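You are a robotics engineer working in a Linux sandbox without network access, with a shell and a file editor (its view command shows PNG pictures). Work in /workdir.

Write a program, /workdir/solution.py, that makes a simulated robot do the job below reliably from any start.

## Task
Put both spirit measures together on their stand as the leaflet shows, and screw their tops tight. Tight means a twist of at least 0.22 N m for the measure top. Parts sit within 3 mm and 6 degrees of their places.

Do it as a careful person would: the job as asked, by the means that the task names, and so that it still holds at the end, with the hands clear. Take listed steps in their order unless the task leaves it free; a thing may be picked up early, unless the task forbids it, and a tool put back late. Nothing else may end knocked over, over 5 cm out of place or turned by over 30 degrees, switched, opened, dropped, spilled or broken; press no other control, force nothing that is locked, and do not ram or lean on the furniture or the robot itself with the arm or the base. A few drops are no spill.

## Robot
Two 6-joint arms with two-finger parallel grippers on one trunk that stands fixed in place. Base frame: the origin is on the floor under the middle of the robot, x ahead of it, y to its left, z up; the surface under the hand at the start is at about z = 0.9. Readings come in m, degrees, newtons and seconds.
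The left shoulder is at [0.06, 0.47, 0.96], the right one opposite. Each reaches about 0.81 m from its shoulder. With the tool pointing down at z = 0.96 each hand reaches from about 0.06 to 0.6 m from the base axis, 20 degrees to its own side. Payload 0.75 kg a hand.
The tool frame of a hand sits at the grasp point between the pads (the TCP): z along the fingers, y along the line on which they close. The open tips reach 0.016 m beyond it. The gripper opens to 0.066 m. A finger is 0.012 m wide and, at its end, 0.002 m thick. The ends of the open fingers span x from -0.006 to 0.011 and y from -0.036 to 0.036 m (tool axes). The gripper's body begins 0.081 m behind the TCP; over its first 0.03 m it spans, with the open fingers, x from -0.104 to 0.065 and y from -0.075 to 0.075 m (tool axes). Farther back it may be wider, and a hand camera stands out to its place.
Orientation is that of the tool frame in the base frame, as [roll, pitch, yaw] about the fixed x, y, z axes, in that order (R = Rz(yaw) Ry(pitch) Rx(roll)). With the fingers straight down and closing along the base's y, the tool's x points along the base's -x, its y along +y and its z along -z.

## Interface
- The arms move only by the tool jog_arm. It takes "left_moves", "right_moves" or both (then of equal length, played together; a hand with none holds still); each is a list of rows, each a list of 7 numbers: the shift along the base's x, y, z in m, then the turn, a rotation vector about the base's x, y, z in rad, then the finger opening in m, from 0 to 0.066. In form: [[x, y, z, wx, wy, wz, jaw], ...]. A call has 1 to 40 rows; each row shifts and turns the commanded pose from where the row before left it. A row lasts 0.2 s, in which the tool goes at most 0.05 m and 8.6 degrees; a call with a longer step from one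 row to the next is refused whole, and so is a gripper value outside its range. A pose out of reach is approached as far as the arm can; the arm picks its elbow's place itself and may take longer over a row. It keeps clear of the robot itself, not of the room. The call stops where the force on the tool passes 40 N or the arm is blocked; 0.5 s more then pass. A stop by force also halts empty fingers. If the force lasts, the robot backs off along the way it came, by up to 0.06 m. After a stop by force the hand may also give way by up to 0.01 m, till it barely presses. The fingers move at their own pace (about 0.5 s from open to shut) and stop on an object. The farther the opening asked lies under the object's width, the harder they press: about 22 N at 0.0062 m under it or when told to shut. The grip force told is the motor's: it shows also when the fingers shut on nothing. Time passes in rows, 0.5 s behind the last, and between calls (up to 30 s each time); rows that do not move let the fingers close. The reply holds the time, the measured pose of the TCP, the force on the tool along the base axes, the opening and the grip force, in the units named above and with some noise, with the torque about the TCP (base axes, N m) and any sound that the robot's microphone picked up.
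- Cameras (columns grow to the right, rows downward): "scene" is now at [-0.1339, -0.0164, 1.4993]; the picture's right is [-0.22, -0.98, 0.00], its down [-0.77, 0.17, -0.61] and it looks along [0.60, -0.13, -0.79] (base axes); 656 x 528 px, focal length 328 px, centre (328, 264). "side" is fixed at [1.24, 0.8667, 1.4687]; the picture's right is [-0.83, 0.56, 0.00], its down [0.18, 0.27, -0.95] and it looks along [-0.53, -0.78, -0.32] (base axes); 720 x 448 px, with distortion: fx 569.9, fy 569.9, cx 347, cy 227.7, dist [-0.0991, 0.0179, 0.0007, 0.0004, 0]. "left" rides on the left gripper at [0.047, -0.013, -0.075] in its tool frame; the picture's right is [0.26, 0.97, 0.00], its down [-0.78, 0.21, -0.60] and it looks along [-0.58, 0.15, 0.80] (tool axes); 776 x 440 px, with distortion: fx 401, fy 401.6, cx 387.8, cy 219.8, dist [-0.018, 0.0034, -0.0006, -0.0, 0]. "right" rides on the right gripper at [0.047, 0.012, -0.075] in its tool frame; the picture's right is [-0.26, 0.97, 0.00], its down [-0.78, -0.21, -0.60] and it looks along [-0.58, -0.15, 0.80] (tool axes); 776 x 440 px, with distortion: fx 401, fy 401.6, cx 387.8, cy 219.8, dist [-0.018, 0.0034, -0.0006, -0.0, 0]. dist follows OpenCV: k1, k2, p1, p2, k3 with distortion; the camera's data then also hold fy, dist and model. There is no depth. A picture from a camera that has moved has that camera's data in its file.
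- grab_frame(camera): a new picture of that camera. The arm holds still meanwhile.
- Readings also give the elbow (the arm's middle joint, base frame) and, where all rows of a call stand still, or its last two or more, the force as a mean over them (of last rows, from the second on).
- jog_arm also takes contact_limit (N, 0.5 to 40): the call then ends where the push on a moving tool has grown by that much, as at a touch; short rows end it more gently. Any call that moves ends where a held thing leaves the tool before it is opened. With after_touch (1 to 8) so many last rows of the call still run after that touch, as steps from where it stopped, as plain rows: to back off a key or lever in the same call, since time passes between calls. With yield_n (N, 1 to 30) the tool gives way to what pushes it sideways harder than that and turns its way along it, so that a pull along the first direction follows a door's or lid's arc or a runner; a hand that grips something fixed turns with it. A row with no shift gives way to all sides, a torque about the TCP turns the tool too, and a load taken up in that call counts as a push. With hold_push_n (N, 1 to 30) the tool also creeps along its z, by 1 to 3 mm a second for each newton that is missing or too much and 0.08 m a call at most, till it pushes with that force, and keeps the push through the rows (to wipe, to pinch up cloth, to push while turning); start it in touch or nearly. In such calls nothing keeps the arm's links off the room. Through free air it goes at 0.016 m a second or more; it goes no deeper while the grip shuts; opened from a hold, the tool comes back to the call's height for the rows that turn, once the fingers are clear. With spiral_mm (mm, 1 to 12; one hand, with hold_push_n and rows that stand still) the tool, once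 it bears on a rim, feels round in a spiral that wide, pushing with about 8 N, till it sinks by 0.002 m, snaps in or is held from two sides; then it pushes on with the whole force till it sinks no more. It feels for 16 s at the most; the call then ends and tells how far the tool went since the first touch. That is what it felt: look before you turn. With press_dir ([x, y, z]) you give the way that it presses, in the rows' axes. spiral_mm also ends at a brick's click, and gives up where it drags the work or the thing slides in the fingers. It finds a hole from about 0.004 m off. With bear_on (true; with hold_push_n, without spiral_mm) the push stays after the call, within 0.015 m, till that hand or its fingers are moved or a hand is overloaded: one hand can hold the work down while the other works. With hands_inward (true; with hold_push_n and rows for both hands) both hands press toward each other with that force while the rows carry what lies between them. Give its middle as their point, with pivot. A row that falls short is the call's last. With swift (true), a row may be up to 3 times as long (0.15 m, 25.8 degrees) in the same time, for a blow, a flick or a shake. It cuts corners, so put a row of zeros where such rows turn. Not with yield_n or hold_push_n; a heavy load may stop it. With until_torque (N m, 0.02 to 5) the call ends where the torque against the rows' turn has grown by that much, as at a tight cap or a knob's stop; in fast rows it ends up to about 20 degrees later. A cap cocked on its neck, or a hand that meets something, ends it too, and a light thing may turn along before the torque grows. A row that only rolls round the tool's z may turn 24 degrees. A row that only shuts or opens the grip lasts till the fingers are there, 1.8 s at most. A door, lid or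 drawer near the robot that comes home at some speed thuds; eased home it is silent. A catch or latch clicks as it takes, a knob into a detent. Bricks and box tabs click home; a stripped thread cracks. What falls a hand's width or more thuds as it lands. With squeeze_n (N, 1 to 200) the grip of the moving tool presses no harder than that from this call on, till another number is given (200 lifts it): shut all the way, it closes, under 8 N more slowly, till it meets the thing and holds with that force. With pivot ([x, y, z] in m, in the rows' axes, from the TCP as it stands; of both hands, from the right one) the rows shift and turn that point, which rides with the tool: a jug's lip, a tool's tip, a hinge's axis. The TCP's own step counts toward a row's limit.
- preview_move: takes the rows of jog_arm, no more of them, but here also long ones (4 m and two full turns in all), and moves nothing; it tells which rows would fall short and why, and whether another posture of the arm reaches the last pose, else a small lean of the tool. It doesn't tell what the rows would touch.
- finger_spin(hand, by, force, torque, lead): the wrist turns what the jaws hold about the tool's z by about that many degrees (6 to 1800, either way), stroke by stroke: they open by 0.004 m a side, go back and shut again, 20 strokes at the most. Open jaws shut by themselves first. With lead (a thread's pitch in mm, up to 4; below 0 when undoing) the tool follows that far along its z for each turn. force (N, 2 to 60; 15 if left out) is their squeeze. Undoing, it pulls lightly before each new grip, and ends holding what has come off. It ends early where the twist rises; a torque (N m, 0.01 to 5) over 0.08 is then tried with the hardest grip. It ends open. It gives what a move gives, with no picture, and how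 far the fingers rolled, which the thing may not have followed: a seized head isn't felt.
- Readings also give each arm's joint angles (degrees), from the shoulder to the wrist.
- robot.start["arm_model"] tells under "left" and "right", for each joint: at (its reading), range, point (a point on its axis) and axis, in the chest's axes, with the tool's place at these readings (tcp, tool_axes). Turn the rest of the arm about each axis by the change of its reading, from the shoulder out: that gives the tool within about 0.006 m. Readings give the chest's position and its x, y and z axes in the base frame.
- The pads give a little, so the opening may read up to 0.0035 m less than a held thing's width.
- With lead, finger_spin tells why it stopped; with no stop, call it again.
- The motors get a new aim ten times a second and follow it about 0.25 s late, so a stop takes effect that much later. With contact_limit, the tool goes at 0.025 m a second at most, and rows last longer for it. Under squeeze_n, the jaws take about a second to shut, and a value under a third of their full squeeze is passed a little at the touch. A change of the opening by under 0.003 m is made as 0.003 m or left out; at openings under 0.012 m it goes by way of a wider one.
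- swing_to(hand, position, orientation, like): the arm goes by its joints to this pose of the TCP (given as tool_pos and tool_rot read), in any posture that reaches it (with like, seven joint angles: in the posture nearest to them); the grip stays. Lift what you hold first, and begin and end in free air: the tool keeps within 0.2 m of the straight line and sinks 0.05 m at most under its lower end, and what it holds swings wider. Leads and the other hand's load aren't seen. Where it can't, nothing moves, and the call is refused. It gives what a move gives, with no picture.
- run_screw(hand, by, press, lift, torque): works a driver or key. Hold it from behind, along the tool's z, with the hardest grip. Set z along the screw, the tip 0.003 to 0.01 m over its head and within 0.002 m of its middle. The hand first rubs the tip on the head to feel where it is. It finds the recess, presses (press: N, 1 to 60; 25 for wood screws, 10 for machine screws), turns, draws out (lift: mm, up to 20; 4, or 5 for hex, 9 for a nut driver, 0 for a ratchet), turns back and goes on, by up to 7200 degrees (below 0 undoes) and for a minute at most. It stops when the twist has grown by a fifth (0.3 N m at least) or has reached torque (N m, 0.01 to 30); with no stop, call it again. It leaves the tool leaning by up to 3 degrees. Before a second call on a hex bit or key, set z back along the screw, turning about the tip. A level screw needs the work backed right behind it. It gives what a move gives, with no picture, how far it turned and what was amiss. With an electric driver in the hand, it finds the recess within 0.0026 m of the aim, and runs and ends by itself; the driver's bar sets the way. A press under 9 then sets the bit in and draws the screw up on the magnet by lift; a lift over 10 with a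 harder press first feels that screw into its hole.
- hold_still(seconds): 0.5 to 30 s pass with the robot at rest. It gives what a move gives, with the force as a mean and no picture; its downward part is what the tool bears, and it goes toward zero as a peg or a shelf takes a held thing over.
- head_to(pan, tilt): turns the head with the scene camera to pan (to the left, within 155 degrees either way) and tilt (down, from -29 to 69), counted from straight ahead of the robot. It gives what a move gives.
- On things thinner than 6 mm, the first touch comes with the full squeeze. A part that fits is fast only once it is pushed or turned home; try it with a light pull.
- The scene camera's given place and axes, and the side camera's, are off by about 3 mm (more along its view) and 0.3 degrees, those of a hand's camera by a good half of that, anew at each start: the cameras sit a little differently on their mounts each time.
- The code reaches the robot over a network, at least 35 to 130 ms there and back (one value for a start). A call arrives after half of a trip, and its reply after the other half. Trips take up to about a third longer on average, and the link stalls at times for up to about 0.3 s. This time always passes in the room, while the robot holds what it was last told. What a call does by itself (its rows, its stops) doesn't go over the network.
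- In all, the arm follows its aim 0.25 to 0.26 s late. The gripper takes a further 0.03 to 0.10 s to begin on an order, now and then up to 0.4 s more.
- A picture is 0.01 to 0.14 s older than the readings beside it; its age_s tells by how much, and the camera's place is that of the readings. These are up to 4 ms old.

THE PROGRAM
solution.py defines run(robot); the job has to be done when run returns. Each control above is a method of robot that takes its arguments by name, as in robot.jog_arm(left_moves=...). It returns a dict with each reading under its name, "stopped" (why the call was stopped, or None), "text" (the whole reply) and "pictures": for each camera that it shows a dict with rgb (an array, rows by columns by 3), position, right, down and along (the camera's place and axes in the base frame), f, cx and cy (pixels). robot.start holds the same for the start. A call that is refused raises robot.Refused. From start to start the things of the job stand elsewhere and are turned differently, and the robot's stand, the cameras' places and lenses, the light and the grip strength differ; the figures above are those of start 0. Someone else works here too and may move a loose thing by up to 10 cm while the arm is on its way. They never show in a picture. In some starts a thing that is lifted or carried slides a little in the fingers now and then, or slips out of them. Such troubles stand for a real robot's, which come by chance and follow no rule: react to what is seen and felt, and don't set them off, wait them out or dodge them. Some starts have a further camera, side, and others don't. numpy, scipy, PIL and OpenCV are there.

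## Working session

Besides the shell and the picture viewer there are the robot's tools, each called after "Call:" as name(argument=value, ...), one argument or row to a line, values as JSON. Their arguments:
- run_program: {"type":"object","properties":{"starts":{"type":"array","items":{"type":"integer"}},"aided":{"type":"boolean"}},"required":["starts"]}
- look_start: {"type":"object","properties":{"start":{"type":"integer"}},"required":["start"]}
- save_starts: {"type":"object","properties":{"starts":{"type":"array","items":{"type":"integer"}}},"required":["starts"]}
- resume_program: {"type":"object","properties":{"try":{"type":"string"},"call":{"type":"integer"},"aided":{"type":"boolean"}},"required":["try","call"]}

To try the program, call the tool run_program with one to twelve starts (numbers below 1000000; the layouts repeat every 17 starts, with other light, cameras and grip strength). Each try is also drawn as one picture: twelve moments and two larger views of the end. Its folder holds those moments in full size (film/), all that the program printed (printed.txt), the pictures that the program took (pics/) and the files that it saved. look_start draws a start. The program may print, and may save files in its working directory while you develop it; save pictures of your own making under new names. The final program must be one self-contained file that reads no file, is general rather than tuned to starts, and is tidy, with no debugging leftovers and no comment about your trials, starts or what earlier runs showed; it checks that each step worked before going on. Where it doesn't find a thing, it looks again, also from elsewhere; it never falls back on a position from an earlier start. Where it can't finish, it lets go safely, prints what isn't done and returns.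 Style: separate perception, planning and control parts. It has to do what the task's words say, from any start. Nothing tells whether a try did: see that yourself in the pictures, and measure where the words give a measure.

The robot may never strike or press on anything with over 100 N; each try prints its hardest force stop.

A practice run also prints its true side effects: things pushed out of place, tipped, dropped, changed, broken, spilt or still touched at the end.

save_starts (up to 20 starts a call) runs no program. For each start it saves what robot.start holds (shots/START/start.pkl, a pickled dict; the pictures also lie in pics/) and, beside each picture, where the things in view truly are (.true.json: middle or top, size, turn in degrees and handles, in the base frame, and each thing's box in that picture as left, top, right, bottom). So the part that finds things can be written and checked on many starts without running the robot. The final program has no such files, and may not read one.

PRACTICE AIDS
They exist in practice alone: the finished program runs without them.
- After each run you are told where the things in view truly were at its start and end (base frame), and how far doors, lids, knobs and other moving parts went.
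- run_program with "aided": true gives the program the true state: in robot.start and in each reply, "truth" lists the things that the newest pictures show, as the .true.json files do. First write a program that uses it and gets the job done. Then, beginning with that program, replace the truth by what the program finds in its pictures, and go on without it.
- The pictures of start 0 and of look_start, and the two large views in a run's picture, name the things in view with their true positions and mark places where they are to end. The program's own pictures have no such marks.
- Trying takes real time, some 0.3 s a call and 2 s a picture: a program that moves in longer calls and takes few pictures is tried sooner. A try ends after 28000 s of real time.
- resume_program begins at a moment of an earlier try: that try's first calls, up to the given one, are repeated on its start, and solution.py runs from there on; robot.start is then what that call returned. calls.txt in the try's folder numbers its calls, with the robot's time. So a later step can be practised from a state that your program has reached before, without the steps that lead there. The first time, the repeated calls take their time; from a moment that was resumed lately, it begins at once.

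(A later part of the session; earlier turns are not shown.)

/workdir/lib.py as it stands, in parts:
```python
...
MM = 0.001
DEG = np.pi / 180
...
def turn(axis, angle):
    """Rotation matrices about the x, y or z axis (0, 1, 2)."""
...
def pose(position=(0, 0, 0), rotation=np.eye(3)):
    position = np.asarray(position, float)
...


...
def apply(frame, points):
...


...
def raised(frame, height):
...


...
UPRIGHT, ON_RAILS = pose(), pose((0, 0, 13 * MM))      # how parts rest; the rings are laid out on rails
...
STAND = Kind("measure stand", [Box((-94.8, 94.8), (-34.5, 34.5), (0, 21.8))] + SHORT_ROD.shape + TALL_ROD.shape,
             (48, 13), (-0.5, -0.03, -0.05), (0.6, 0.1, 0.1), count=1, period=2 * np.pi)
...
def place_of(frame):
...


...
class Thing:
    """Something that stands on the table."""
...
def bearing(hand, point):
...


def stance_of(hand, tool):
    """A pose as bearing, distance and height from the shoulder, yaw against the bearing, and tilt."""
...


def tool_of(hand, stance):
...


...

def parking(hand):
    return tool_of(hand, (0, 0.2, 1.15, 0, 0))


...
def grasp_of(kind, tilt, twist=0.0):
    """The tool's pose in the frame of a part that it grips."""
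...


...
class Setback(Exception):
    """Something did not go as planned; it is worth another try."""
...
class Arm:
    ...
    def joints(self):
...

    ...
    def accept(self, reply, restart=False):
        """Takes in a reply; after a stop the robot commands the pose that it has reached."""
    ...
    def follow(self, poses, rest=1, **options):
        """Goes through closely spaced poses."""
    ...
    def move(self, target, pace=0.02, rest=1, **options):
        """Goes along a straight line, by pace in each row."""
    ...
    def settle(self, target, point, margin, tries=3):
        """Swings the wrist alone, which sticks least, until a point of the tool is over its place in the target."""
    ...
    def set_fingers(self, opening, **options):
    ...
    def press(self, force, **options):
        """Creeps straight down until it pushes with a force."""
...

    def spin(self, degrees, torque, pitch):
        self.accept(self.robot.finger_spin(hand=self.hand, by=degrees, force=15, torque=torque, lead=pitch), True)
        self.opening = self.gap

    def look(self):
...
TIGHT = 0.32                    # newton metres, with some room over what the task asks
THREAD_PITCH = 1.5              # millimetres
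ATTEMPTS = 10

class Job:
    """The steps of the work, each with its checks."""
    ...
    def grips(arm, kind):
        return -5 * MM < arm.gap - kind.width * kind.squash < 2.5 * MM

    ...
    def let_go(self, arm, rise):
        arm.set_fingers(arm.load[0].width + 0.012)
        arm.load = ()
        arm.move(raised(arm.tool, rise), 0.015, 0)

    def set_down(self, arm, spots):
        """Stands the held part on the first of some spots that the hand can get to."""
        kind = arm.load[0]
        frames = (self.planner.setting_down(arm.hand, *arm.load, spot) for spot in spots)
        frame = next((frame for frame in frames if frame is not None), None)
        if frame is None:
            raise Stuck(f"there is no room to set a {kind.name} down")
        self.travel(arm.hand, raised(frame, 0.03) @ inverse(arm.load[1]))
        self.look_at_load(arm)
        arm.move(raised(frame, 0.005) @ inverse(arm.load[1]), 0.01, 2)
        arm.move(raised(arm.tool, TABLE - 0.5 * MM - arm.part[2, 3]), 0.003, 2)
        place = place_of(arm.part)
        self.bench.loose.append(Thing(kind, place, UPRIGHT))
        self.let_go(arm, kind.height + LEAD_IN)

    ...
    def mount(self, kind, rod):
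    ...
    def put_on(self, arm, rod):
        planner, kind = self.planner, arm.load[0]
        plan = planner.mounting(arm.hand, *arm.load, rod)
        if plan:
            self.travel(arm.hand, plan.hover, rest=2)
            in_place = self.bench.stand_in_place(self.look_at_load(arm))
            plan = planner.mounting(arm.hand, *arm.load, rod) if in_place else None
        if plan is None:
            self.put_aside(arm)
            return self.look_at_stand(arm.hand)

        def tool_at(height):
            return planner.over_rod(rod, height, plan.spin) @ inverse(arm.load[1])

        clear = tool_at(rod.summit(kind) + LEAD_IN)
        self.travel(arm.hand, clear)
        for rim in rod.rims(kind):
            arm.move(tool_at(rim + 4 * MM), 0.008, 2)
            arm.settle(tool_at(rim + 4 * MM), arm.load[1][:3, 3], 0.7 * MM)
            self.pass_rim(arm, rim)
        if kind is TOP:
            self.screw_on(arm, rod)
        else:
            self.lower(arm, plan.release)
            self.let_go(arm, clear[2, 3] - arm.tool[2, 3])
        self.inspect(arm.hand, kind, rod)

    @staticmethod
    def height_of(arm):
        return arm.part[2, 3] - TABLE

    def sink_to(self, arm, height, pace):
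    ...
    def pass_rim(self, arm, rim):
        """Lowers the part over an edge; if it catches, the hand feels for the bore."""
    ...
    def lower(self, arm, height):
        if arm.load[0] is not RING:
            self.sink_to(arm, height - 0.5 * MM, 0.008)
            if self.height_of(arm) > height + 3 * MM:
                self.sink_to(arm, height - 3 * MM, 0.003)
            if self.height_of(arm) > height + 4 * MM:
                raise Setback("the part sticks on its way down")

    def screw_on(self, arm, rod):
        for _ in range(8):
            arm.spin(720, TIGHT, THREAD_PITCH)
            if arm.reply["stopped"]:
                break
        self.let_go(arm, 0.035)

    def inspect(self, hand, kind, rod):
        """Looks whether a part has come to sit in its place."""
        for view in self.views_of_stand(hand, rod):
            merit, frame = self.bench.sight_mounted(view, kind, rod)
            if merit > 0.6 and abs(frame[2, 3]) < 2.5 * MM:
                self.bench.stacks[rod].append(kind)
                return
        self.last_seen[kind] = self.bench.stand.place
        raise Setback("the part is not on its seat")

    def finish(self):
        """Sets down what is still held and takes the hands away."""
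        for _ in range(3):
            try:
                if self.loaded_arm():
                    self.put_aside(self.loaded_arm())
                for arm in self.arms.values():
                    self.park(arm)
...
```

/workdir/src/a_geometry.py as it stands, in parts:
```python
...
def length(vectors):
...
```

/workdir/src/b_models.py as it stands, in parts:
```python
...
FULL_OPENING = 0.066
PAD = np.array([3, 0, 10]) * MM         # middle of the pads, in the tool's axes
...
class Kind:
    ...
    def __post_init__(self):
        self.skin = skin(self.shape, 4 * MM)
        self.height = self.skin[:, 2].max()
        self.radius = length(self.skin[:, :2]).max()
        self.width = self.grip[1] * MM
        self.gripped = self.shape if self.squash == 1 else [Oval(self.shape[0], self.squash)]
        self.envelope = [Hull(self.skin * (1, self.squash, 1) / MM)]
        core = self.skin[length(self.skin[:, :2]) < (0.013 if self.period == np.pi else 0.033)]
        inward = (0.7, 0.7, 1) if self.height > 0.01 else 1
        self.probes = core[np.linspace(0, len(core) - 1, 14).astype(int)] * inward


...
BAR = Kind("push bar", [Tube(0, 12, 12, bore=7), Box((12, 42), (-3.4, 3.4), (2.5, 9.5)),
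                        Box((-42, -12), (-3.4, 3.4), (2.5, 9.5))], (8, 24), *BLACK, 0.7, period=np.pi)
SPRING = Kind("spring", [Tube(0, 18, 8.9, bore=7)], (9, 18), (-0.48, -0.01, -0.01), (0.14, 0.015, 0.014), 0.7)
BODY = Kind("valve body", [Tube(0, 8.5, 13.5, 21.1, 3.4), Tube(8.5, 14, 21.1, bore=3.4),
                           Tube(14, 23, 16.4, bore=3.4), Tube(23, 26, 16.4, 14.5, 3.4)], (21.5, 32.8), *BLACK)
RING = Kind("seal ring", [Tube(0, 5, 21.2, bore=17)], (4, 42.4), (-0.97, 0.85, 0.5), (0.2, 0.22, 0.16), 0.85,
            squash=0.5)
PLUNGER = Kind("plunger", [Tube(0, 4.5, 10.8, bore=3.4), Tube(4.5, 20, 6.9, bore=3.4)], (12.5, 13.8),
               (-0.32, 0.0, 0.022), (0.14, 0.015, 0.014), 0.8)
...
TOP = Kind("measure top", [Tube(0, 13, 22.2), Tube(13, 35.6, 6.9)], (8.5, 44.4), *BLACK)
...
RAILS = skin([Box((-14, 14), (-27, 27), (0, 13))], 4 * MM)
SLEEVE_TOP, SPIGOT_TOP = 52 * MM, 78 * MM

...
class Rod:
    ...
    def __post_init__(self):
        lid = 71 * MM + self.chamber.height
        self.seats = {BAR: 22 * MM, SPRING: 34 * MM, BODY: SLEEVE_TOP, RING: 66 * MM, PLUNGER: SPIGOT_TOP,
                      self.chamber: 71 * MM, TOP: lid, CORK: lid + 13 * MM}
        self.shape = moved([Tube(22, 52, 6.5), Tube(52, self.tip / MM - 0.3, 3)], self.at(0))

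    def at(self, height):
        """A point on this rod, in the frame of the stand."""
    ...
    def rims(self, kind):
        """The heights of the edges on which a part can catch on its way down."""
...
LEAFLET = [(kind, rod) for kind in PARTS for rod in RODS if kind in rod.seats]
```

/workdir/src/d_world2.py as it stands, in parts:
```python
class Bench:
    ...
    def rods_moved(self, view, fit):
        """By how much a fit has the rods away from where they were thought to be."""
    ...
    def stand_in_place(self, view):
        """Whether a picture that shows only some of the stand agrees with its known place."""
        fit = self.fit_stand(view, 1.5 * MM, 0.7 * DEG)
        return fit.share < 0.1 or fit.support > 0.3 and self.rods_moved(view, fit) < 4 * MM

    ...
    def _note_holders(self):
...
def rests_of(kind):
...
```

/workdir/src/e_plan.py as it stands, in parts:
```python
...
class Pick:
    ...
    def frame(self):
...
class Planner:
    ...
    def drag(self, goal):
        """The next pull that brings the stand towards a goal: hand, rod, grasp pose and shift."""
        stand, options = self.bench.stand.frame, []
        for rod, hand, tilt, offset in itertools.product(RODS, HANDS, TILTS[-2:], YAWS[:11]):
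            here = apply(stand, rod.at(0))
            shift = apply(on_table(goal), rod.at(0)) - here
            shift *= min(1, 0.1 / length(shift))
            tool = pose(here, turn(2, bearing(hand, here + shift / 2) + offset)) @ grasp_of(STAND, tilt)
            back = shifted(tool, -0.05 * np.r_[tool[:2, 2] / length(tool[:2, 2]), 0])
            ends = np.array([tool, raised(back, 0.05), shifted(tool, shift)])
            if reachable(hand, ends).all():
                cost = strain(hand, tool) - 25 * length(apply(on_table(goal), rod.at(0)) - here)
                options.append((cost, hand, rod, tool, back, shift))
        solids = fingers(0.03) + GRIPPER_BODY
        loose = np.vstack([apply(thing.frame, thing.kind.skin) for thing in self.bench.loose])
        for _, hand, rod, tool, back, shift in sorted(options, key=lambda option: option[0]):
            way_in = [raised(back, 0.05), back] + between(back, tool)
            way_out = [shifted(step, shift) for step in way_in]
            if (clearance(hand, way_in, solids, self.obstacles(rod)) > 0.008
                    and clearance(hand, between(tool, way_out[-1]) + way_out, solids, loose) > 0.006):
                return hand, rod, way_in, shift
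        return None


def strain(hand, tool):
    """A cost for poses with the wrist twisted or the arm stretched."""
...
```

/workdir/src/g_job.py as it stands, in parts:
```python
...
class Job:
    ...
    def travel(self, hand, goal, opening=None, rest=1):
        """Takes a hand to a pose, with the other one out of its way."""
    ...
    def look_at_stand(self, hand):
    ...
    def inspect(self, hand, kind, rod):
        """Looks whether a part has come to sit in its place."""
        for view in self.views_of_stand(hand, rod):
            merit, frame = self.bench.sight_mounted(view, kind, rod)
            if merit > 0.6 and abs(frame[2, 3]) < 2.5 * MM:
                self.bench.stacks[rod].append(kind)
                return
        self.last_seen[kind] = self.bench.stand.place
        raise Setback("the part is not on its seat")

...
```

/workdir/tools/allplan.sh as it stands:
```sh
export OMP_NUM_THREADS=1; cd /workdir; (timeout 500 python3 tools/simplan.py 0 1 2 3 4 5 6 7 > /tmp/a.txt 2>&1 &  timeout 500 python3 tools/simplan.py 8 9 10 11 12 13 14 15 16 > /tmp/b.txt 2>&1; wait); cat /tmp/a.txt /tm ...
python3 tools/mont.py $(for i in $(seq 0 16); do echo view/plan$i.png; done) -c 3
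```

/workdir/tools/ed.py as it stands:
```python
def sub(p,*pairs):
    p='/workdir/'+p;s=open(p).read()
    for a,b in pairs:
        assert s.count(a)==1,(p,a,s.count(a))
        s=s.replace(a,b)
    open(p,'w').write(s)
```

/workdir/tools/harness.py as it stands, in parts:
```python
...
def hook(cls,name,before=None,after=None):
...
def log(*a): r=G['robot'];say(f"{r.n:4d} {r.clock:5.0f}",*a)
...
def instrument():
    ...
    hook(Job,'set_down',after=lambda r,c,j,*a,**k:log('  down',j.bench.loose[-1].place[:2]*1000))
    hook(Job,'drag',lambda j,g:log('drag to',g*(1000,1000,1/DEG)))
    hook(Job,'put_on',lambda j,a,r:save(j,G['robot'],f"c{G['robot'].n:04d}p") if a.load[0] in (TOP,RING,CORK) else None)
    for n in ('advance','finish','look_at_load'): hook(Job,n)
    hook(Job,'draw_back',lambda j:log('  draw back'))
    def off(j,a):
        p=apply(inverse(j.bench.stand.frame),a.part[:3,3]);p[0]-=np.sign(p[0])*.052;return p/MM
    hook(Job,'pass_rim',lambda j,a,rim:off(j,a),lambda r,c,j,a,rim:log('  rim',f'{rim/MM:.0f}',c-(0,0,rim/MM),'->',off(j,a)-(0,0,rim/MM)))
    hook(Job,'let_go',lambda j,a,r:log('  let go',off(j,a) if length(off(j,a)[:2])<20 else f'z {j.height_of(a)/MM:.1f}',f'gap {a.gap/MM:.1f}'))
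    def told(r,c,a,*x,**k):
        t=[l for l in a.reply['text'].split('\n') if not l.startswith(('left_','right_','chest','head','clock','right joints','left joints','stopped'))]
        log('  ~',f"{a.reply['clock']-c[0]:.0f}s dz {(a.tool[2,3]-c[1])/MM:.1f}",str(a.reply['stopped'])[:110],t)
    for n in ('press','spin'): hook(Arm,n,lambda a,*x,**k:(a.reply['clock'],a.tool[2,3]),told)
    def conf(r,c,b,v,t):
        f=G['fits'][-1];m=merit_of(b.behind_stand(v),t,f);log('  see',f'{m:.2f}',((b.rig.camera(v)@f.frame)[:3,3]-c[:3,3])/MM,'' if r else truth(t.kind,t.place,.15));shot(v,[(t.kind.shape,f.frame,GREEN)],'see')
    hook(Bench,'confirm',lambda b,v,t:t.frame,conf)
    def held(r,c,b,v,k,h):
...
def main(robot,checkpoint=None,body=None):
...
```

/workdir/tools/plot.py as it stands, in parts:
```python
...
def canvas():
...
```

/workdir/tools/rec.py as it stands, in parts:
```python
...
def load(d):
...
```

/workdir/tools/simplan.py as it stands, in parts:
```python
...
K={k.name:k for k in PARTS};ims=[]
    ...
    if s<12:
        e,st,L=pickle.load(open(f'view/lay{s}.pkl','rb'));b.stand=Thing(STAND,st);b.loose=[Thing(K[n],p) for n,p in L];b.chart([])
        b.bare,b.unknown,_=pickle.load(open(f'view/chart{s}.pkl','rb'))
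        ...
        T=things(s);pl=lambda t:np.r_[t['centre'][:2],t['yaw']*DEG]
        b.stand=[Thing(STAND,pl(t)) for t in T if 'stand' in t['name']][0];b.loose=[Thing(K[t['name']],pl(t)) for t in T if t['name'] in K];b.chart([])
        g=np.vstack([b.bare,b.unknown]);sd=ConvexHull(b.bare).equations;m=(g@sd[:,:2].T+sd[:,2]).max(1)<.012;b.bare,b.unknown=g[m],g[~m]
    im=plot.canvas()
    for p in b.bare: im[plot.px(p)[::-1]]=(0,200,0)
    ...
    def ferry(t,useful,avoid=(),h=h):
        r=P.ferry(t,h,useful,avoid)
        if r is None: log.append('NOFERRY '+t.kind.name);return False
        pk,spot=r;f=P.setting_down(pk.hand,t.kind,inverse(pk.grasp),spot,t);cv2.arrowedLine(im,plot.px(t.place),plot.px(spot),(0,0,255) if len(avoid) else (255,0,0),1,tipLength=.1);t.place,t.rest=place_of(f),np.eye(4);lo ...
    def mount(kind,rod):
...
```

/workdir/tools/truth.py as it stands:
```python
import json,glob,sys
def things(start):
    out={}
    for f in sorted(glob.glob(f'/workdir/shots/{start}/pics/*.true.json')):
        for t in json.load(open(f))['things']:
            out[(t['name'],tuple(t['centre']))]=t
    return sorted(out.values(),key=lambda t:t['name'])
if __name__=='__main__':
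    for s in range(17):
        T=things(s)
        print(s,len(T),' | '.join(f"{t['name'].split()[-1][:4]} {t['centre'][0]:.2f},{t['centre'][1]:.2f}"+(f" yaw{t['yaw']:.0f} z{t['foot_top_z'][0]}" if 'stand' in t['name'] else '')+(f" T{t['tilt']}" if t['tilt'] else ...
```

```bash
cd /workdir/runs/026_start8; cat log.txt | cut -c1-200 | tail -n +7 | head -70
```

```text
 466   890 probe 117.81136028291084
 467   890 on [([0.318, -0.164, 1.035], 84.0, 0)] [ -0.8   0.  115.4] roll -2 gap 42.1 17.0 [-0.27, -0.1, 0.03] [2.2, 2.0, 6.6] None
 468   898   ~ 8s dz -2.6 None ['fingers rolled: 140.0', 'strokes: 2']
 469   898 spin [([0.318, -0.164, 1.035], -55.0, 0)] [  1.3   0.1 112.8] roll 138 gap 64.3 0.1 [-0.08, 0.12, 0.01] [1.6, 1.8, 2.9] None
 469   898 -140.0347607175768 139.99999999999994
 470   906 back  [ -0.4  -0.6 110.2] roll -141 gap 64.3 0.0 [-0.14, 0.02, -0.01] [3.4, 5.2, 0.7] None
 471   907 set  [  1.   -0.1 114.3] roll -141 gap 64.3 0.0 [-0.15, 0.07, -0.01] [4.9, 6.3, 2.0] None
 472   917   ~ 10s dz -0.3 None ['fingers rolled: 280.0', 'strokes: 2']
 473   917 spin [([0.318, -0.164, 1.034], 24.0, 0)] [  0.  -0. 114.] roll 139 gap 64.8 0.0 [-0.03, 0.06, 0.01] [4.0, 4.3, 0.7] None
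 473   917 -139.7262205512955 139.99999999999994
 474   925 back  [  0.2  -0.1 118.3] roll -140 gap 64.8 0.0 [0.09, -0.02, -0.06] [3.4, 4.3, 0.2] None
 475   926 set  [ -0.6   0.7 115.7] roll -141 gap 64.8 0.1 [-0.19, 0.0, 0.02] [5.2, 6.0, 2.3] None
 476   936   ~ 10s dz -0.3 None ['fingers rolled: 280.0', 'strokes: 2']
 477   936 spin [([0.317, -0.164, 1.033], 104.0, 0)] [ -1.7  -0.4 115.4] roll 138 gap 65.9 0.1 [-0.05, 0.13, 0.02] [5.8, 5.3, 1.7] None
 477   936 -139.43963343699698 139.99999999999994
 478   944 back  [ -0.1  -0.6 113.9] roll -140 gap 65.9 0.0 [-0.06, 0.12, -0.01] [3.8, 5.5, 1.2] None
 481   948 set  [ -0.   -0.4 120.1] roll -141 gap 65.9 0.1 [-0.14, 0.09, 0.0] [3.4, 4.7, 0.9] None
 482   957   ~ 10s dz 2.1 None ['fingers rolled: 280.0', 'strokes: 2']
 483   957 spin [([0.317, -0.165, 1.032], -164.0, 0)] [  1.3   1.  122.2] roll 139 gap 65.9 0.2 [-0.03, -0.02, 0.01] [0.0, -1.2, -1.4] None
 483   957 -140.00734378020644 139.99999999999994
 484   966 back  [  1.8  -2.  114.8] roll -140 gap 65.9 0.0 [0.01, -0.02, -0.02] [4.5, 3.5, 1.6] None
 486   968 set  [ -0.8   0.2 117.2] roll -141 gap 65.9 0.0 [-0.1, 0.14, 0.01] [4.4, 5.6, 2.6] None
 487  1013   ~ 46s dz -8.4 the twist at the wrist rose to the torque asked for ['fingers rolled: 161.0', 'strokes: 3']
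 488  1013 spin [([0.322, -0.164, 1.032], 57.0, 0)] [ -1.6   2.4 108.8] roll 42 gap 65.9 0.1 [-0.12, 0.11, -0.01] [0.0, -0.2, 0.1] the twist at the wrist rose to the torque asked for
 488  1013 -43.540726901864026 29.99999999999999
 489  1016 back  [ -1.1  -2.1 113.3] roll -32 gap 65.9 0.1 [0.14, -0.06, -0.02] [-5.4, -5.4, -3.1] None
 492  1019 set  [  0.1   0.4 113.9] roll -31 gap 65.9 0.1 [-0.09, 0.17, 0.0] [4.2, 3.4, 1.4] None
 493  1046   ~ 27s dz -7.3 the twist at the wrist rose to the torque asked for ['fingers rolled: 4.0', 'strokes: 2']
 494  1046 spin [([0.32, -0.164, 1.032], 56.0, 0)] [  1.8  -2.3 106.6] roll -24 gap 65.9 0.0 [0.08, -0.16, -0.03] [-0.9, -0.2, 0.5] the twist at the wrist rose to the torque asked for
 494  1046   let go [  2.8  -3.1 109. ] gap 65.9
 498  1052   stand 2mm sup 0.56 share 0.99 off 2.0 yaw 0.2
 498  1052   stand 10mm sup 0.56 share 0.99 off 2.2 yaw 0.2
 498  1052   seat 1.03 [-0.8 -0.9  0.6  0.7  0.2 -0. ] [([0.32, -0.164, 1.032], 56.0, 0)]
 499  1056 end cpu 3
```

```bash
cd /workdir
python - <<'E'
import sys; sys.path[:0]=['tools']
from ed import sub
sub('src/b_models.py',("SLEEVE_TOP, SPIGOT_TOP = 52 * MM, 78 * MM","SLEEVE_TOP, SPIGOT_TOP = 52 * MM, 79 * MM"),
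('''        lid = 71 * MM + self.chamber.height
        self.seats = {BAR: 22 * MM, SPRING: 34 * MM, BODY: SLEEVE_TOP, RING: 66 * MM, PLUNGER: SPIGOT_TOP,
                      self.chamber: 71 * MM,''','''        lid = 72 * MM + self.chamber.height
        self.seats = {BAR: 22 * MM, SPRING: 34.5 * MM, BODY: 53 * MM, RING: 67 * MM, PLUNGER: SPIGOT_TOP,
                      self.chamber: 72 * MM,'''),
("(21.5, 32.8)","(22.5, 32.8)"),("(12.5, 13.8)","(14.5, 13.8)"),
('''        self.gripped =''','''        self.girth = 2 * max(solid.radius for solid in self.shape if isinstance(solid, Tube))
        self.gripped ='''))
sub('src/f_arm.py',('''    def spin(self, degrees, torque, pitch):
        self.accept(self.robot.finger_spin(hand=self.hand, by=degrees, force=15, torque=torque, lead=pitch), True)
        self.opening = self.gap
''','''    def spin(self, angle, torque, pitch):
        """Turns what is between the fingers and lets go; tells how far, and whether the torque was reached."""
        reply = self.robot.finger_spin(hand=self.hand, by=float(angle / DEG), torque=torque, lead=pitch)
        self.accept(reply, True)
        self.opening = FULL_OPENING
        return abs(reply["fingers rolled"]) * DEG, "rose to the torque" in (reply["stopped"] or "")
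'''))
sub('src/e_plan.py',('''def parking(hand):''','''def swivel(hand, start, goal):
    """Poses between two that lie close together, with the wrist rolling the way that its joint allows."""
    first, last = stance_of(hand, start), stance_of(hand, goal)
    first[3] = np.clip(first[3] + 2 * np.pi * (first[3] < -185 * DEG), -np.pi, np.pi)
    return [tool_of(hand, stance) for stance in np.linspace(first, last, int(abs(last - first)[3] / (8 * DEG)) + 2)[1:]]


def parking(hand):'''))
sub('src/e_plan.py',('''    first[3] = np.clip(first[3] + 2 * np.pi * (first[3] < -185 * DEG), -np.pi, np.pi)
''',''))
sub('src/g_job.py',("THREAD_PITCH = 1.5              # millimetres\n","THREAD_PITCH = 1.0              # millimetres\nSTROKE = 140 * DEG              # the wrist's roll to either side while it turns a top\n"),
("return -5 * MM < arm.gap - kind.width * kind.squash < 2.5 * MM","return kind.width * kind.squash - 5 * MM < arm.gap < kind.girth * kind.squash + 2.5 * MM"),
('''        arm.set_fingers(arm.load[0].width + 0.012)
        arm.load = ()
''','''        arm.set_fingers(max(arm.load[0].width, arm.gap) + 0.012)
        arm.load = ()
'''),
('''        for rim in rod.rims(kind):
            arm.move(tool_at(rim + 4 * MM), 0.008, 2)
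            arm.settle(tool_at(rim + 4 * MM), arm.load[1][:3, 3], 0.7 * MM)
            self.pass_rim(arm, rim)
        if kind is TOP:
            self.screw_on(arm, rod)
        else:
            self.lower(arm, plan.release)
            self.let_go(arm, clear[2, 3] - arm.tool[2, 3])
''','''        for rim in rod.rims(kind):
            over = tool_at(rim + (6 if kind is RING else 4) * MM)
            arm.move(over, 0.008, 2)
            arm.settle(over, arm.load[1][:3, 3], 0.7 * MM)
            if kind is not RING:
                self.pass_rim(arm, rim)
        if kind is TOP:
            self.screw_on(arm, rod)
        elif kind is RING:
            self.drop_ring(arm, tool_at(rod.seats[RING]))
        else:
            self.lower(arm, plan.release)
        self.let_go(arm, clear[2, 3] - arm.tool[2, 3])
'''),
('''        kind = arm.load[0]
        if kind is RING:
            return self.sink_to(arm, rim + 2 * MM, 0.002)
        if kind is TOP:
            return arm.press(4, spiral_mm=3)
''',''),
('''        if arm.load[0] is not RING:
            self.sink_to(arm, height - 0.5 * MM, 0.008)
            if self.height_of(arm) > height + 3 * MM:
                self.sink_to(arm, height - 3 * MM, 0.003)
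            if self.height_of(arm) > height + 4 * MM:
                raise Setback("the part sticks on its way down")

    def screw_on(self, arm, rod):
        for _ in range(8):
            arm.spin(720, TIGHT, THREAD_PITCH)
            if arm.reply["stopped"]:
                break
        self.let_go(arm, 0.035)
''','''        self.sink_to(arm, height - 0.5 * MM, 0.008)
        if self.height_of(arm) > height + 3 * MM:
            self.sink_to(arm, height - 3 * MM, 0.003)
        if self.height_of(arm) > height + 4 * MM:
            raise Setback("the part sticks on its way down")

    @staticmethod
    def drop_ring(arm, seated):
        """Lets the ring spring back round over the valve body, then pushes it down with the fingertips."""
        middle = arm.load[1][:3, 3]
        arm.set_fingers(RING.width + 0.008)
        arm.move(raised(seated, 0.026), 0.008)
        arm.set_fingers(BODY.width + 3.5 * MM)
        arm.move(raised(seated, 0.02), 0.004, 2)
        arm.settle(raised(seated, 0.02), middle, 0.7 * MM)
        arm.move(raised(arm.tool, seated[2, 3] + 7 * MM - arm.tool[2, 3]), 0.004, 2)

    def screw_on(self, arm, rod):
        """Turns the top stroke by stroke, until the full twist hardly moves it any more."""
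        seat = apply(self.bench.stand.frame, rod.at(rod.seats[TOP] + MM))
        for _ in range(10):
            rolled, tight = arm.spin(max(STROKE - arm.joints[5], 30 * DEG), TIGHT, THREAD_PITCH)
            if tight and rolled < 25 * DEG:
                return
            tool = pose(seat, turn(2, bearing(arm.hand, seat) + STROKE / (4 if tight else 1))) @ grasp_of(TOP, 0.0)
            arm.follow(swivel(arm.hand, arm.tool, tool), 2)
            arm.move(tool, 0.003, 2)
            arm.settle(tool, PAD * (0, 0, 1), MM)
        raise Setback("the top does not come tight")
'''))
sub('tools/harness.py',("    hook(Job,'let_go'","    hook(Job,'drop_ring',lambda a,s:log('  ring at',(a.tool-s)[:3,3]/MM),lambda r,c,a,s:log('  tamped',(a.tool-s)[:3,3]/MM));Job.drop_ring=staticmethod(Job.drop_ring)\n    hook(Job,'let_go'"))
E
sh tools/build.sh
cat > /tmp/a.py <<'E'
import sys; sys.path[:0]=['/workdir','/workdir/tools']
from rec import load
for n,kw,r in load('runs/026_start8'):
    if n=='finger_spin': print([k for k in r if not k.startswith(('left','right'))],r['fingers rolled']);break
E
python /tmp/a.py
cat > solution.py <<'E'
import sys; sys.path[:0]=['/workdir','/workdir/tools']
import harness,lib
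from lib import *
def run(robot): lib.ATTEMPTS=3;harness.main(robot,'023_start8/c0450',body=lambda j:[j.mount(*s) for s in LEAFLET])
E
```

```text
['stopped', 'text', 'clock', 'chest position', 'chest axes', 'head pan, tilt', 'fingers rolled', 'strokes', 'truth', 'pictures'] 140.0
```

Call:
resume_program(
  try="023_start8",
  call=450,
  aided=true,
)

```text
start 8: the program ran to its end; ended at 1264 s after 127 calls; force stops 0; side effects: none; picture: runs/027_start8/film.png
truly, at the start (base frame, m): measure stand middle [0.421, -0.023, 0.976], turned 93.0 degrees; push bar middle [0.309, 0.153, 0.906], turned -86.0 degrees; spring middle [0.34, 0.081, 0.909], turned 93.0 degrees; valve body middle [0.433, -0.282, 0.913], turned 5.0 degrees; seal ring middle [0.45, -0.46, 0.915], turned -104.0 degrees; plunger middle [0.418, 0.172, 0.91], turned 26.0 degrees; short chamber middle [0.312, 0.296, 0.921], turned 152.0 degrees; cork collar middle [0.457, -0.358, 0.91], turned 167.0 degrees; push bar middle [0.33, -0.01, 0.906], turned 125.0 degrees; spring middle [0.362, 0.151, 0.909], turned 37.0 degrees; valve body middle [0.282, -0.591, 0.913], turned -17.0 degrees; seal ring middle [0.433, -0.533, 0.915], turned -104.0 degrees; plunger middle [0.398, -0.175, 0.91], turned 51.0 degrees; tall chamber middle [0.471, -0.609, 0.934], turned 5.0 degrees; cork collar middle [0.346, -0.176, 0.91], turned 177.0 degrees; measure top middle [0.305, -0.288, 0.918], turned 70.0 degrees
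truly, at the end (base frame, m): measure stand middle [0.314, -0.108, 0.976], turned 82.0 degrees; push bar middle [0.321, -0.057, 0.928], turned -100.0 degrees; valve body middle [0.32, -0.056, 0.966], turned 31.0 degrees; seal ring middle [0.307, -0.158, 0.969], turned -133.0 degrees; plunger middle [0.321, -0.056, 0.989], turned -2.0 degrees; short chamber middle [0.306, -0.159, 0.993], turned 103.0 degrees; cork collar middle [0.307, -0.159, 1.037], turned -166.0 degrees; push bar middle [0.307, -0.159, 0.928], turned 83.0 degrees; spring middle [0.321, -0.057, 0.943], turned 18.0 degrees; valve body middle [0.306, -0.159, 0.966], turned 57.0 degrees; seal ring middle [0.321, -0.055, 0.969], turned -129.0 degrees; plunger middle [0.307, -0.159, 0.989], turned 47.0 degrees; tall chamber middle [0.321, -0.056, 1.006], turned 78.0 degrees; cork collar middle [0.321, -0.056, 1.063], turned -168.0 degrees; measure top middle [0.321, -0.056, 1.058], turned 128.0 degrees; measure top middle [0.306, -0.159, 1.032], turned -54.0 degrees
Both measures are put together and their tops are tight.
```

```bash
cd /workdir/runs/027_start8; cat log.txt | cut -c1-170 | head -70
```

```text
 450     0 == measure top 25 ml
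 450     0 pick measure top right [ 344.9 -437.6] [0. 0.]
 452   872   see 0.92 [-0.7  0.4  0.9] 
 459   881   held 0.50 0.47 [ 0.  -0.4  0.2 -0.7 -0.6 -0. ] gap 42.1
 461   885   held 0.47 0.47 [ 0.2  0.1 -0.  -0.1 -0.6 -0. ] gap 42.1
 461   885   stand 2mm sup 0.66 share 0.17 off 0.9 yaw 0.2
 465   891   rim 126 [-0.2  0.2  3.5] -> [-0.7  0.3 -7.9]
 466   899   ~ 8s dz -0.3 None ['fingers rolled: 142.0', 'strokes: 2']
 469   918   ~ 10s dz -0.6 None ['fingers rolled: 281.0', 'strokes: 2']
 475   940   ~ 10s dz 0.7 None ['fingers rolled: 281.0', 'strokes: 2']
 479   961   ~ 10s dz 1.6 None ['fingers rolled: 281.0', 'strokes: 2']
 483  1014   ~ 43s dz -7.4 the twist at the wrist rose to the torque asked for ['fingers rolled: 134.0', 'strokes: 3']
 489  1037   ~ 18s dz -2.9 the twist at the wrist rose to the torque asked for ['fingers rolled: 0.0', 'strokes: 2']
 489  1037   let go [ -2.6  -1.3 113.3] gap 65.6
 493  1042   stand 2mm sup 0.58 share 0.98 off 1.8 yaw -0.4
 493  1042   stand 10mm sup 0.58 share 0.98 off 1.8 yaw -0.5
 493  1042   seat 1.05 [-0.6 -0.6  0.   0.9  0.4  0. ] []
 493  1042 == measure top 50 ml
 493  1042 pick measure top right [ 303.5 -287.3] [0. 0.]
 495  1046   see 0.93 [-1.1  0.3  0.7] 
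 501  1055   held 0.46 0.45 [ 0.1 -0.3  0.5 -0.3 -0.3 -0. ] gap 42.1
 503  1060   held 0.49 0.51 [ 0.4  0.4 -0.   0.4 -1.   0. ] gap 42.1
 503  1060   stand 2mm sup 0.56 share 0.32 off 0.7 yaw 0.0
 507  1070   rim 152 [ 0.   0.4 -0.4] -> [-0.4 -0.2 -8.1]
 508  1078   ~ 8s dz 1.1 None ['fingers rolled: 201.0', 'strokes: 2']
 514  1100   ~ 10s dz 3.2 None ['fingers rolled: 281.0', 'strokes: 2']
 518  1121   ~ 10s dz 2.7 None ['fingers rolled: 281.0', 'strokes: 2']
 522  1142   ~ 11s dz 2.1 None ['fingers rolled: 281.0', 'strokes: 2']
 527  1172   ~ 19s dz -9.9 the twist at the wrist rose to the torque asked for ['fingers rolled: 62.0', 'strokes: 2']
 530  1189   ~ 14s dz 1.0 the twist at the wrist rose to the torque asked for ['fingers rolled: 5.0', 'strokes: 2']
 530  1189   let go [  3.7   7.7 144.1] gap 64.5
 534  1194   stand 2mm sup 0.42 share 0.92 off 8.1 yaw 0.3
 534  1194   stand 10mm sup 0.57 share 0.91 off 12.3 yaw -2.7
 534  1194   seat 1.03 [-0.2 -0.5  0.5  0.5  0.3 -0. ] [([0.321, -0.056, 1.058], 128.0, 0)]
 534  1194 == cork collar 25 ml
 534  1194 pick cork collar right [ 455.1 -356.8] [ 0. 10.]
 536  1199   see 0.99 [ 0.2  0.6 -0.5] 
 542  1207   held 0.68 0.75 [ 1.1 -0.1  0.4 -0.3 -1.6 -0. ] gap 22.7
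 544  1211   held 0.67 0.70 [ 0.3  0.  -0.2 -0.2 -0.1 -0. ] gap 22.7
 544  1211   stand 2mm sup 0.67 share 0.20 off 0.7 yaw -0.1
 550  1220   rim 150 [-0.5 -0.4  3.8] -> [-0.6 -0.2 -7.2]
 551  1221   let go [ -0.2  -0.3 128.6] gap 22.7
 555  1227   stand 2mm sup 0.61 share 0.99 off 0.4 yaw -0.1
 555  1227   seat 1.00 [-0.2 -0.4 -0.1  1.  -0.7  0. ] [([0.306, -0.159, 1.037], -166.0, 0)]
 555  1227 == cork collar 50 ml
 555  1227 pick cork collar right [ 369.  -339.7] [ 0. 20.]
 557  1230   see 1.03 [-1.6  1.1 -0.9] 
 563  1239   held 0.50 0.55 [ 1.5  0.6  1.2 -1.1  3.5  0.1] gap 23.5
 565  1242   held 0.55 0.54 [-0.1  0.1 -0.2 -0.6  1.5  0. ] gap 23.5
 565  1242   stand 2mm sup 0.59 share 0.49 off 1.0 yaw -0.4
 570  1251   rim 176 [-0.2  0.2  2.7] -> [ 0.5 -0.6 -8.7]
 572  1254   let go [  0.6  -0.5 155.3] gap 23.5
 576  1259   stand 2mm sup 0.60 share 0.91 off 0.7 yaw -0.0
 576  1259   stand 10mm sup 0.60 share 0.91 off 0.7 yaw 0.0
 576  1259   seat 0.94 [-0.1 -0.5  0.2  4.5  1.8  0. ] [([0.321, -0.056, 1.063], -168.0, 0)]
 577  1264 end cpu 12
```

View /workdir/runs/027_start8/film.png

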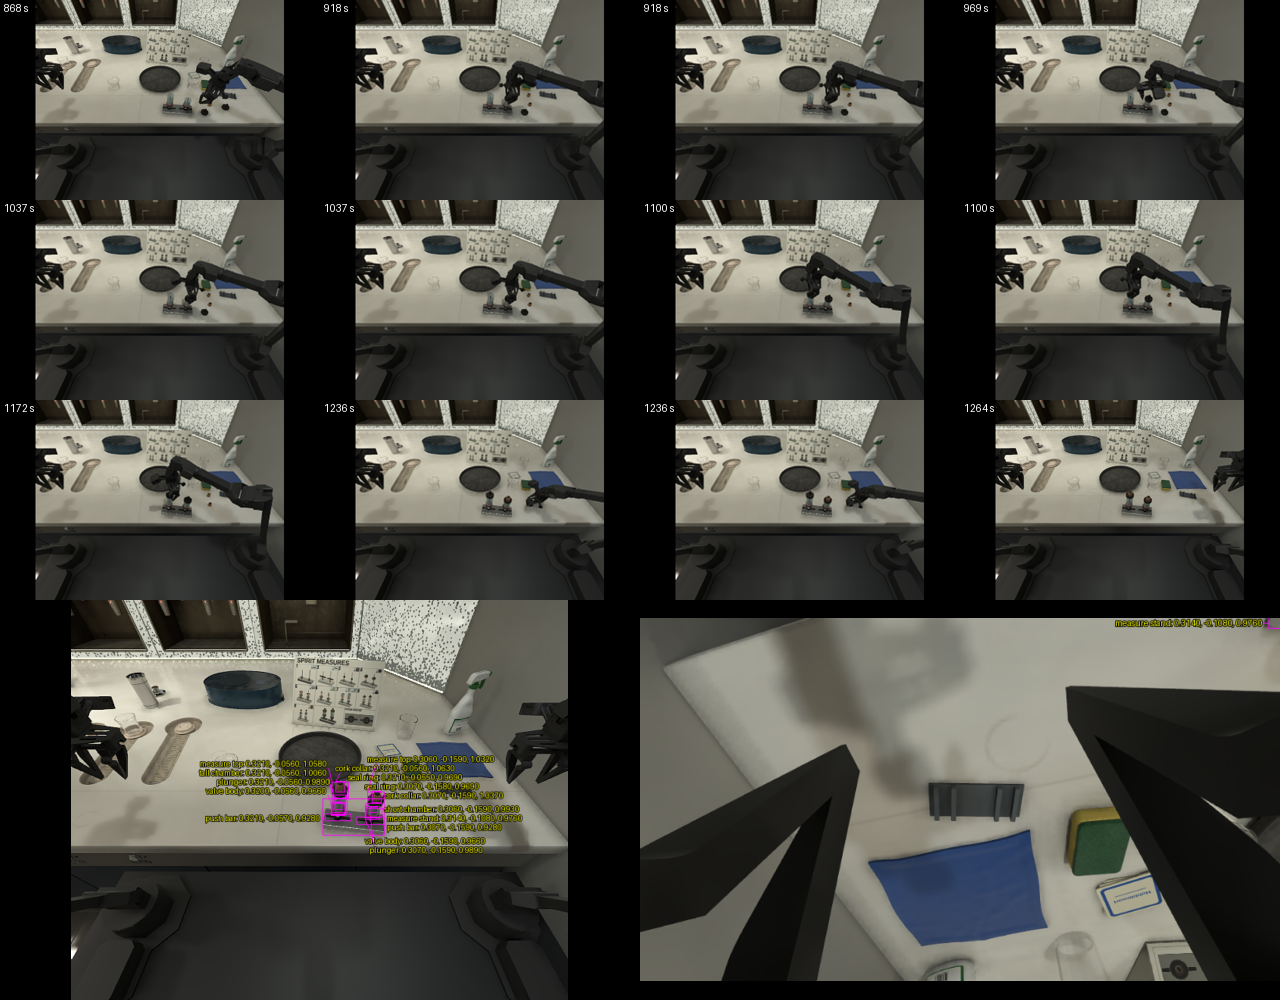

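```bash
cd /workdir
python - <<'E'
import sys; sys.path[:0]=['tools']
from ed import sub
sub('src/g_job.py',('''        seat = apply(self.bench.stand.frame, rod.at(rod.seats[TOP] + MM))
        for _ in range(10):
''','''        for _ in range(10):
'''),('''            tool = pose(seat, turn(2, bearing(arm.hand, seat) + STROKE / (4 if tight else 1))) @ grasp_of(TOP, 0.0)
            arm.follow(swivel(arm.hand, arm.tool, tool), 2)
''','''            arm.load = ()
            if tight:       # the twist may have shifted the stand
                arm.move(raised(arm.tool, 0.04), 0.012)
                self.look_at_stand(arm.hand)
            seat = apply(self.bench.stand.frame, rod.at(rod.seats[TOP] + MM))
            tool = pose(seat, turn(2, bearing(arm.hand, seat) + (20 * DEG if tight else STROKE))) @ grasp_of(TOP, 0.0)
            if tight:
                self.travel(arm.hand, raised(tool, 0.04))
                arm.move(raised(tool, 6 * MM), 0.01, 2)
            else:
                arm.follow(swivel(arm.hand, arm.tool, tool), 2)
'''),('''        arm.set_fingers(max(arm.load[0].width, arm.gap) + 0.012)
''','''        arm.set_fingers(max(arm.load[0].width if arm.load else 0, arm.gap) + 0.012)
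'''),("if merit > 0.6 and abs(frame[2, 3]) < 2.5 * MM:","if merit > 0.6 and abs(frame[2, 3]) < 2.5 * MM:"))
sub('src/d_world2.py',("fit.support > 0.3 and self.rods_moved(view, fit) < 4 * MM","fit.support > 0.3 and self.rods_moved(view, fit) < 6 * MM"))
sub('src/e_plan.py',('''                cost = strain(hand, tool) - 25 *''','''                cost = strain(hand, tool) + 0.2 * len(self.bench.stacks[rod]) - 25 *'''))
sub('tools/simplan.py',("b.stand=Thing(STAND,st);b.loose=[Thing(K[n],p) for n,p in L]","b.stand=Thing(STAND,st,UPRIGHT);b.loose=[Thing(K[n],p,rests_of(K[n])[0]) for n,p in L]"),
("Thing(STAND,pl(t))","Thing(STAND,pl(t),UPRIGHT)"),("Thing(K[t['name']],pl(t))","Thing(K[t['name']],pl(t),rests_of(K[t['name']])[0])"),("    im=plot.canvas()","    b._note_holders();im=plot.canvas()"),("place_of(f),np.eye(4)","place_of(f),UPRIGHT"))
sub('tools/harness.py',("length(off(j,a)[:2])<20 else f'z {j.height_of(a)/MM:.1f}',f'gap {a.gap/MM:.1f}'))","length(off(j,a)[:2])<20 else f'z {j.height_of(a)/MM:.1f}',f'gap {a.gap/MM:.1f}') if a.load else 0)"))
E
sh tools/build.sh; sh tools/allplan.sh
```

```text
0 L30 NOFERRY spring fr fr Dr Dr R30 R10 R30 R10 R10 R10 R10 R10 fl R10 L35 R10 R0 R0 R20 R10 5s 5s
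1 L20^3 fr fr fr Dr Dr Dl R30 L35 fl R30 R10 R10 R10 R10 L35 fl R10 L35 R10 R0 R0 R20 R10 6s 7s
2 L30 Dr Dr fl R30 R10 fl R30 R10 R20 R10 R10 fl R10 fl R10 R35 R10 R0 R0 R20 R10 3s 13s
3 L35 fr fl fr fr fr fr Dl Dr Dr Dr fl R30 R10 R30 R10 R20 R10 R10 R10 fl R10 fl R20 R30 R0 R0 R20 R0 8s 8s
4 L30 fr fr Dr Dl R20^3 fl R20 L35 R10 R10 R10 R10 R35 L35 fl R10 R20 R0 R0 R10 R20 5s 8s
5 L30 fr Dr Dr fr R30 R10 fl R30 R10 R10 R10 R10 fl R10 fl R10 fl R10 R10 R0 R10 R10 4s 14s
6 L20^3 fr fr Dr Dl fl R30 L20 fl R30 R10 R10 R10 R10 fl R10 L30 R10 R0 R0 R10 R10 5s 8s
7 L30 fr Dr Dr L35 fl R35 R10 R10 R10 R10 L35 fl R20 L35 R10 R0 R0 R20 R10 4s 7s
8 L30 fr fr fr Dr Dl R20^3 R30 L35 R10 R10 R10 R10 R10 L35 fl R10 R20 R0 R0 R10 R20 5s 5s
9 L20^3 fr fr Dr Dr R30 L35 fl R30 R10 R10 R10 R10 L35 fl R20 L35 R10 R0 R0 R20 R0 5s 8s
10 L20^3 fr fr Dr Dl R30 L30 R35 R10 R10 R10 R10 R10 R30 L30 R10 R0 R0 R20 R0 6s 4s
11 L30 fr fr fr Dr Dr R30 R10 fl R30 R10 R10 R10 R10 R10 fl R10 L35 R10 R0 R0 R20 R10 7s 6s
12 L20^3 fr fr fr Dr Dr Dl R30 L35 fl R30 R10 R10 R10 R10 L35 fl R10 L35 R10 R0 R10 R10 6s 7s
13 L20^3 fl fr fr fr Dr Dl Dr fr R30 L30 fl R30 R10 R10 R10 R10 R20 fl R10 R10 R10 R0 R20 R10 7s 10s
14 L20^3 fr Dr Dl R30 L20 fl R30 R10 R10 R10 NOFERRY seal ring - FAIL L30 fl R10 L30 R10 R0 R10 R10 4s 9s
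15 L30 fr fr fr fr fr Dl Dr Dl R20^3 fl R10 L35 R10 R10 R10 R10 R10 fl R10 fl R10 R20 R0 R10 R20 10s 10s
16 L20^3 fr fr Dr Dr R30 R10 R30 R20 R10 R10 R10 fl R10 fl R10 fl R10 R10 R0 R20 R10 5s 9s
```

```bash
cd /workdir; python tools/mont.py view/plan14.png view/plan0.png -c 1 -s 1.5; cat > /tmp/a.py <<'E'
import sys; sys.path[:0]=['/workdir','/workdir/tools']
from truth import things
for s in range(17):
    print(s,[(t['centre'][:2],t['yaw']) for t in things(s) if t['name'] in('seal ring','parts rest')])
E
python /tmp/a.py
```

```text
0 [([0.446, -0.445], -83.0), ([0.455, -0.52], -83.0)]
1 [([0.516, -0.387], -88.0), ([0.519, -0.462], -88.0)]
2 [([0.392, -0.407], -98.0), ([0.381, -0.482], -98.0)]
3 [([0.537, -0.32], -103.0), ([0.519, -0.393], -103.0)]
4 [([0.469, -0.411], -76.0), ([0.486, -0.484], -76.0)]
5 [([0.437, -0.394], -107.0), ([0.415, -0.466], -107.0)]
6 [([0.409, -0.351], -96.0), ([0.402, -0.426], -96.0)]
7 [([0.473, -0.437], -83.0), ([0.482, -0.511], -83.0)]
8 [([0.45, -0.46], -104.0), ([0.433, -0.533], -104.0)]
9 [([0.451, -0.419], -85.0), ([0.458, -0.494], -85.0)]
10 [([0.459, -0.436], -112.0), ([0.431, -0.506], -112.0)]
11 [([0.516, -0.458], -107.0), ([0.495, -0.529], -107.0)]
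12 [([0.469, -0.362], -71.0), ([0.493, -0.433], -71.0)]
13 [([0.446, -0.381], -100.0), ([0.432, -0.455], -100.0)]
14 [([0.42, -0.46], -77.0), ([0.437, -0.533], -77.0)]
15 [([0.513, -0.371], -106.0), ([0.493, -0.443], -106.0)]
16 [([0.408, -0.371], -81.0), ([0.419, -0.446], -81.0)]
```

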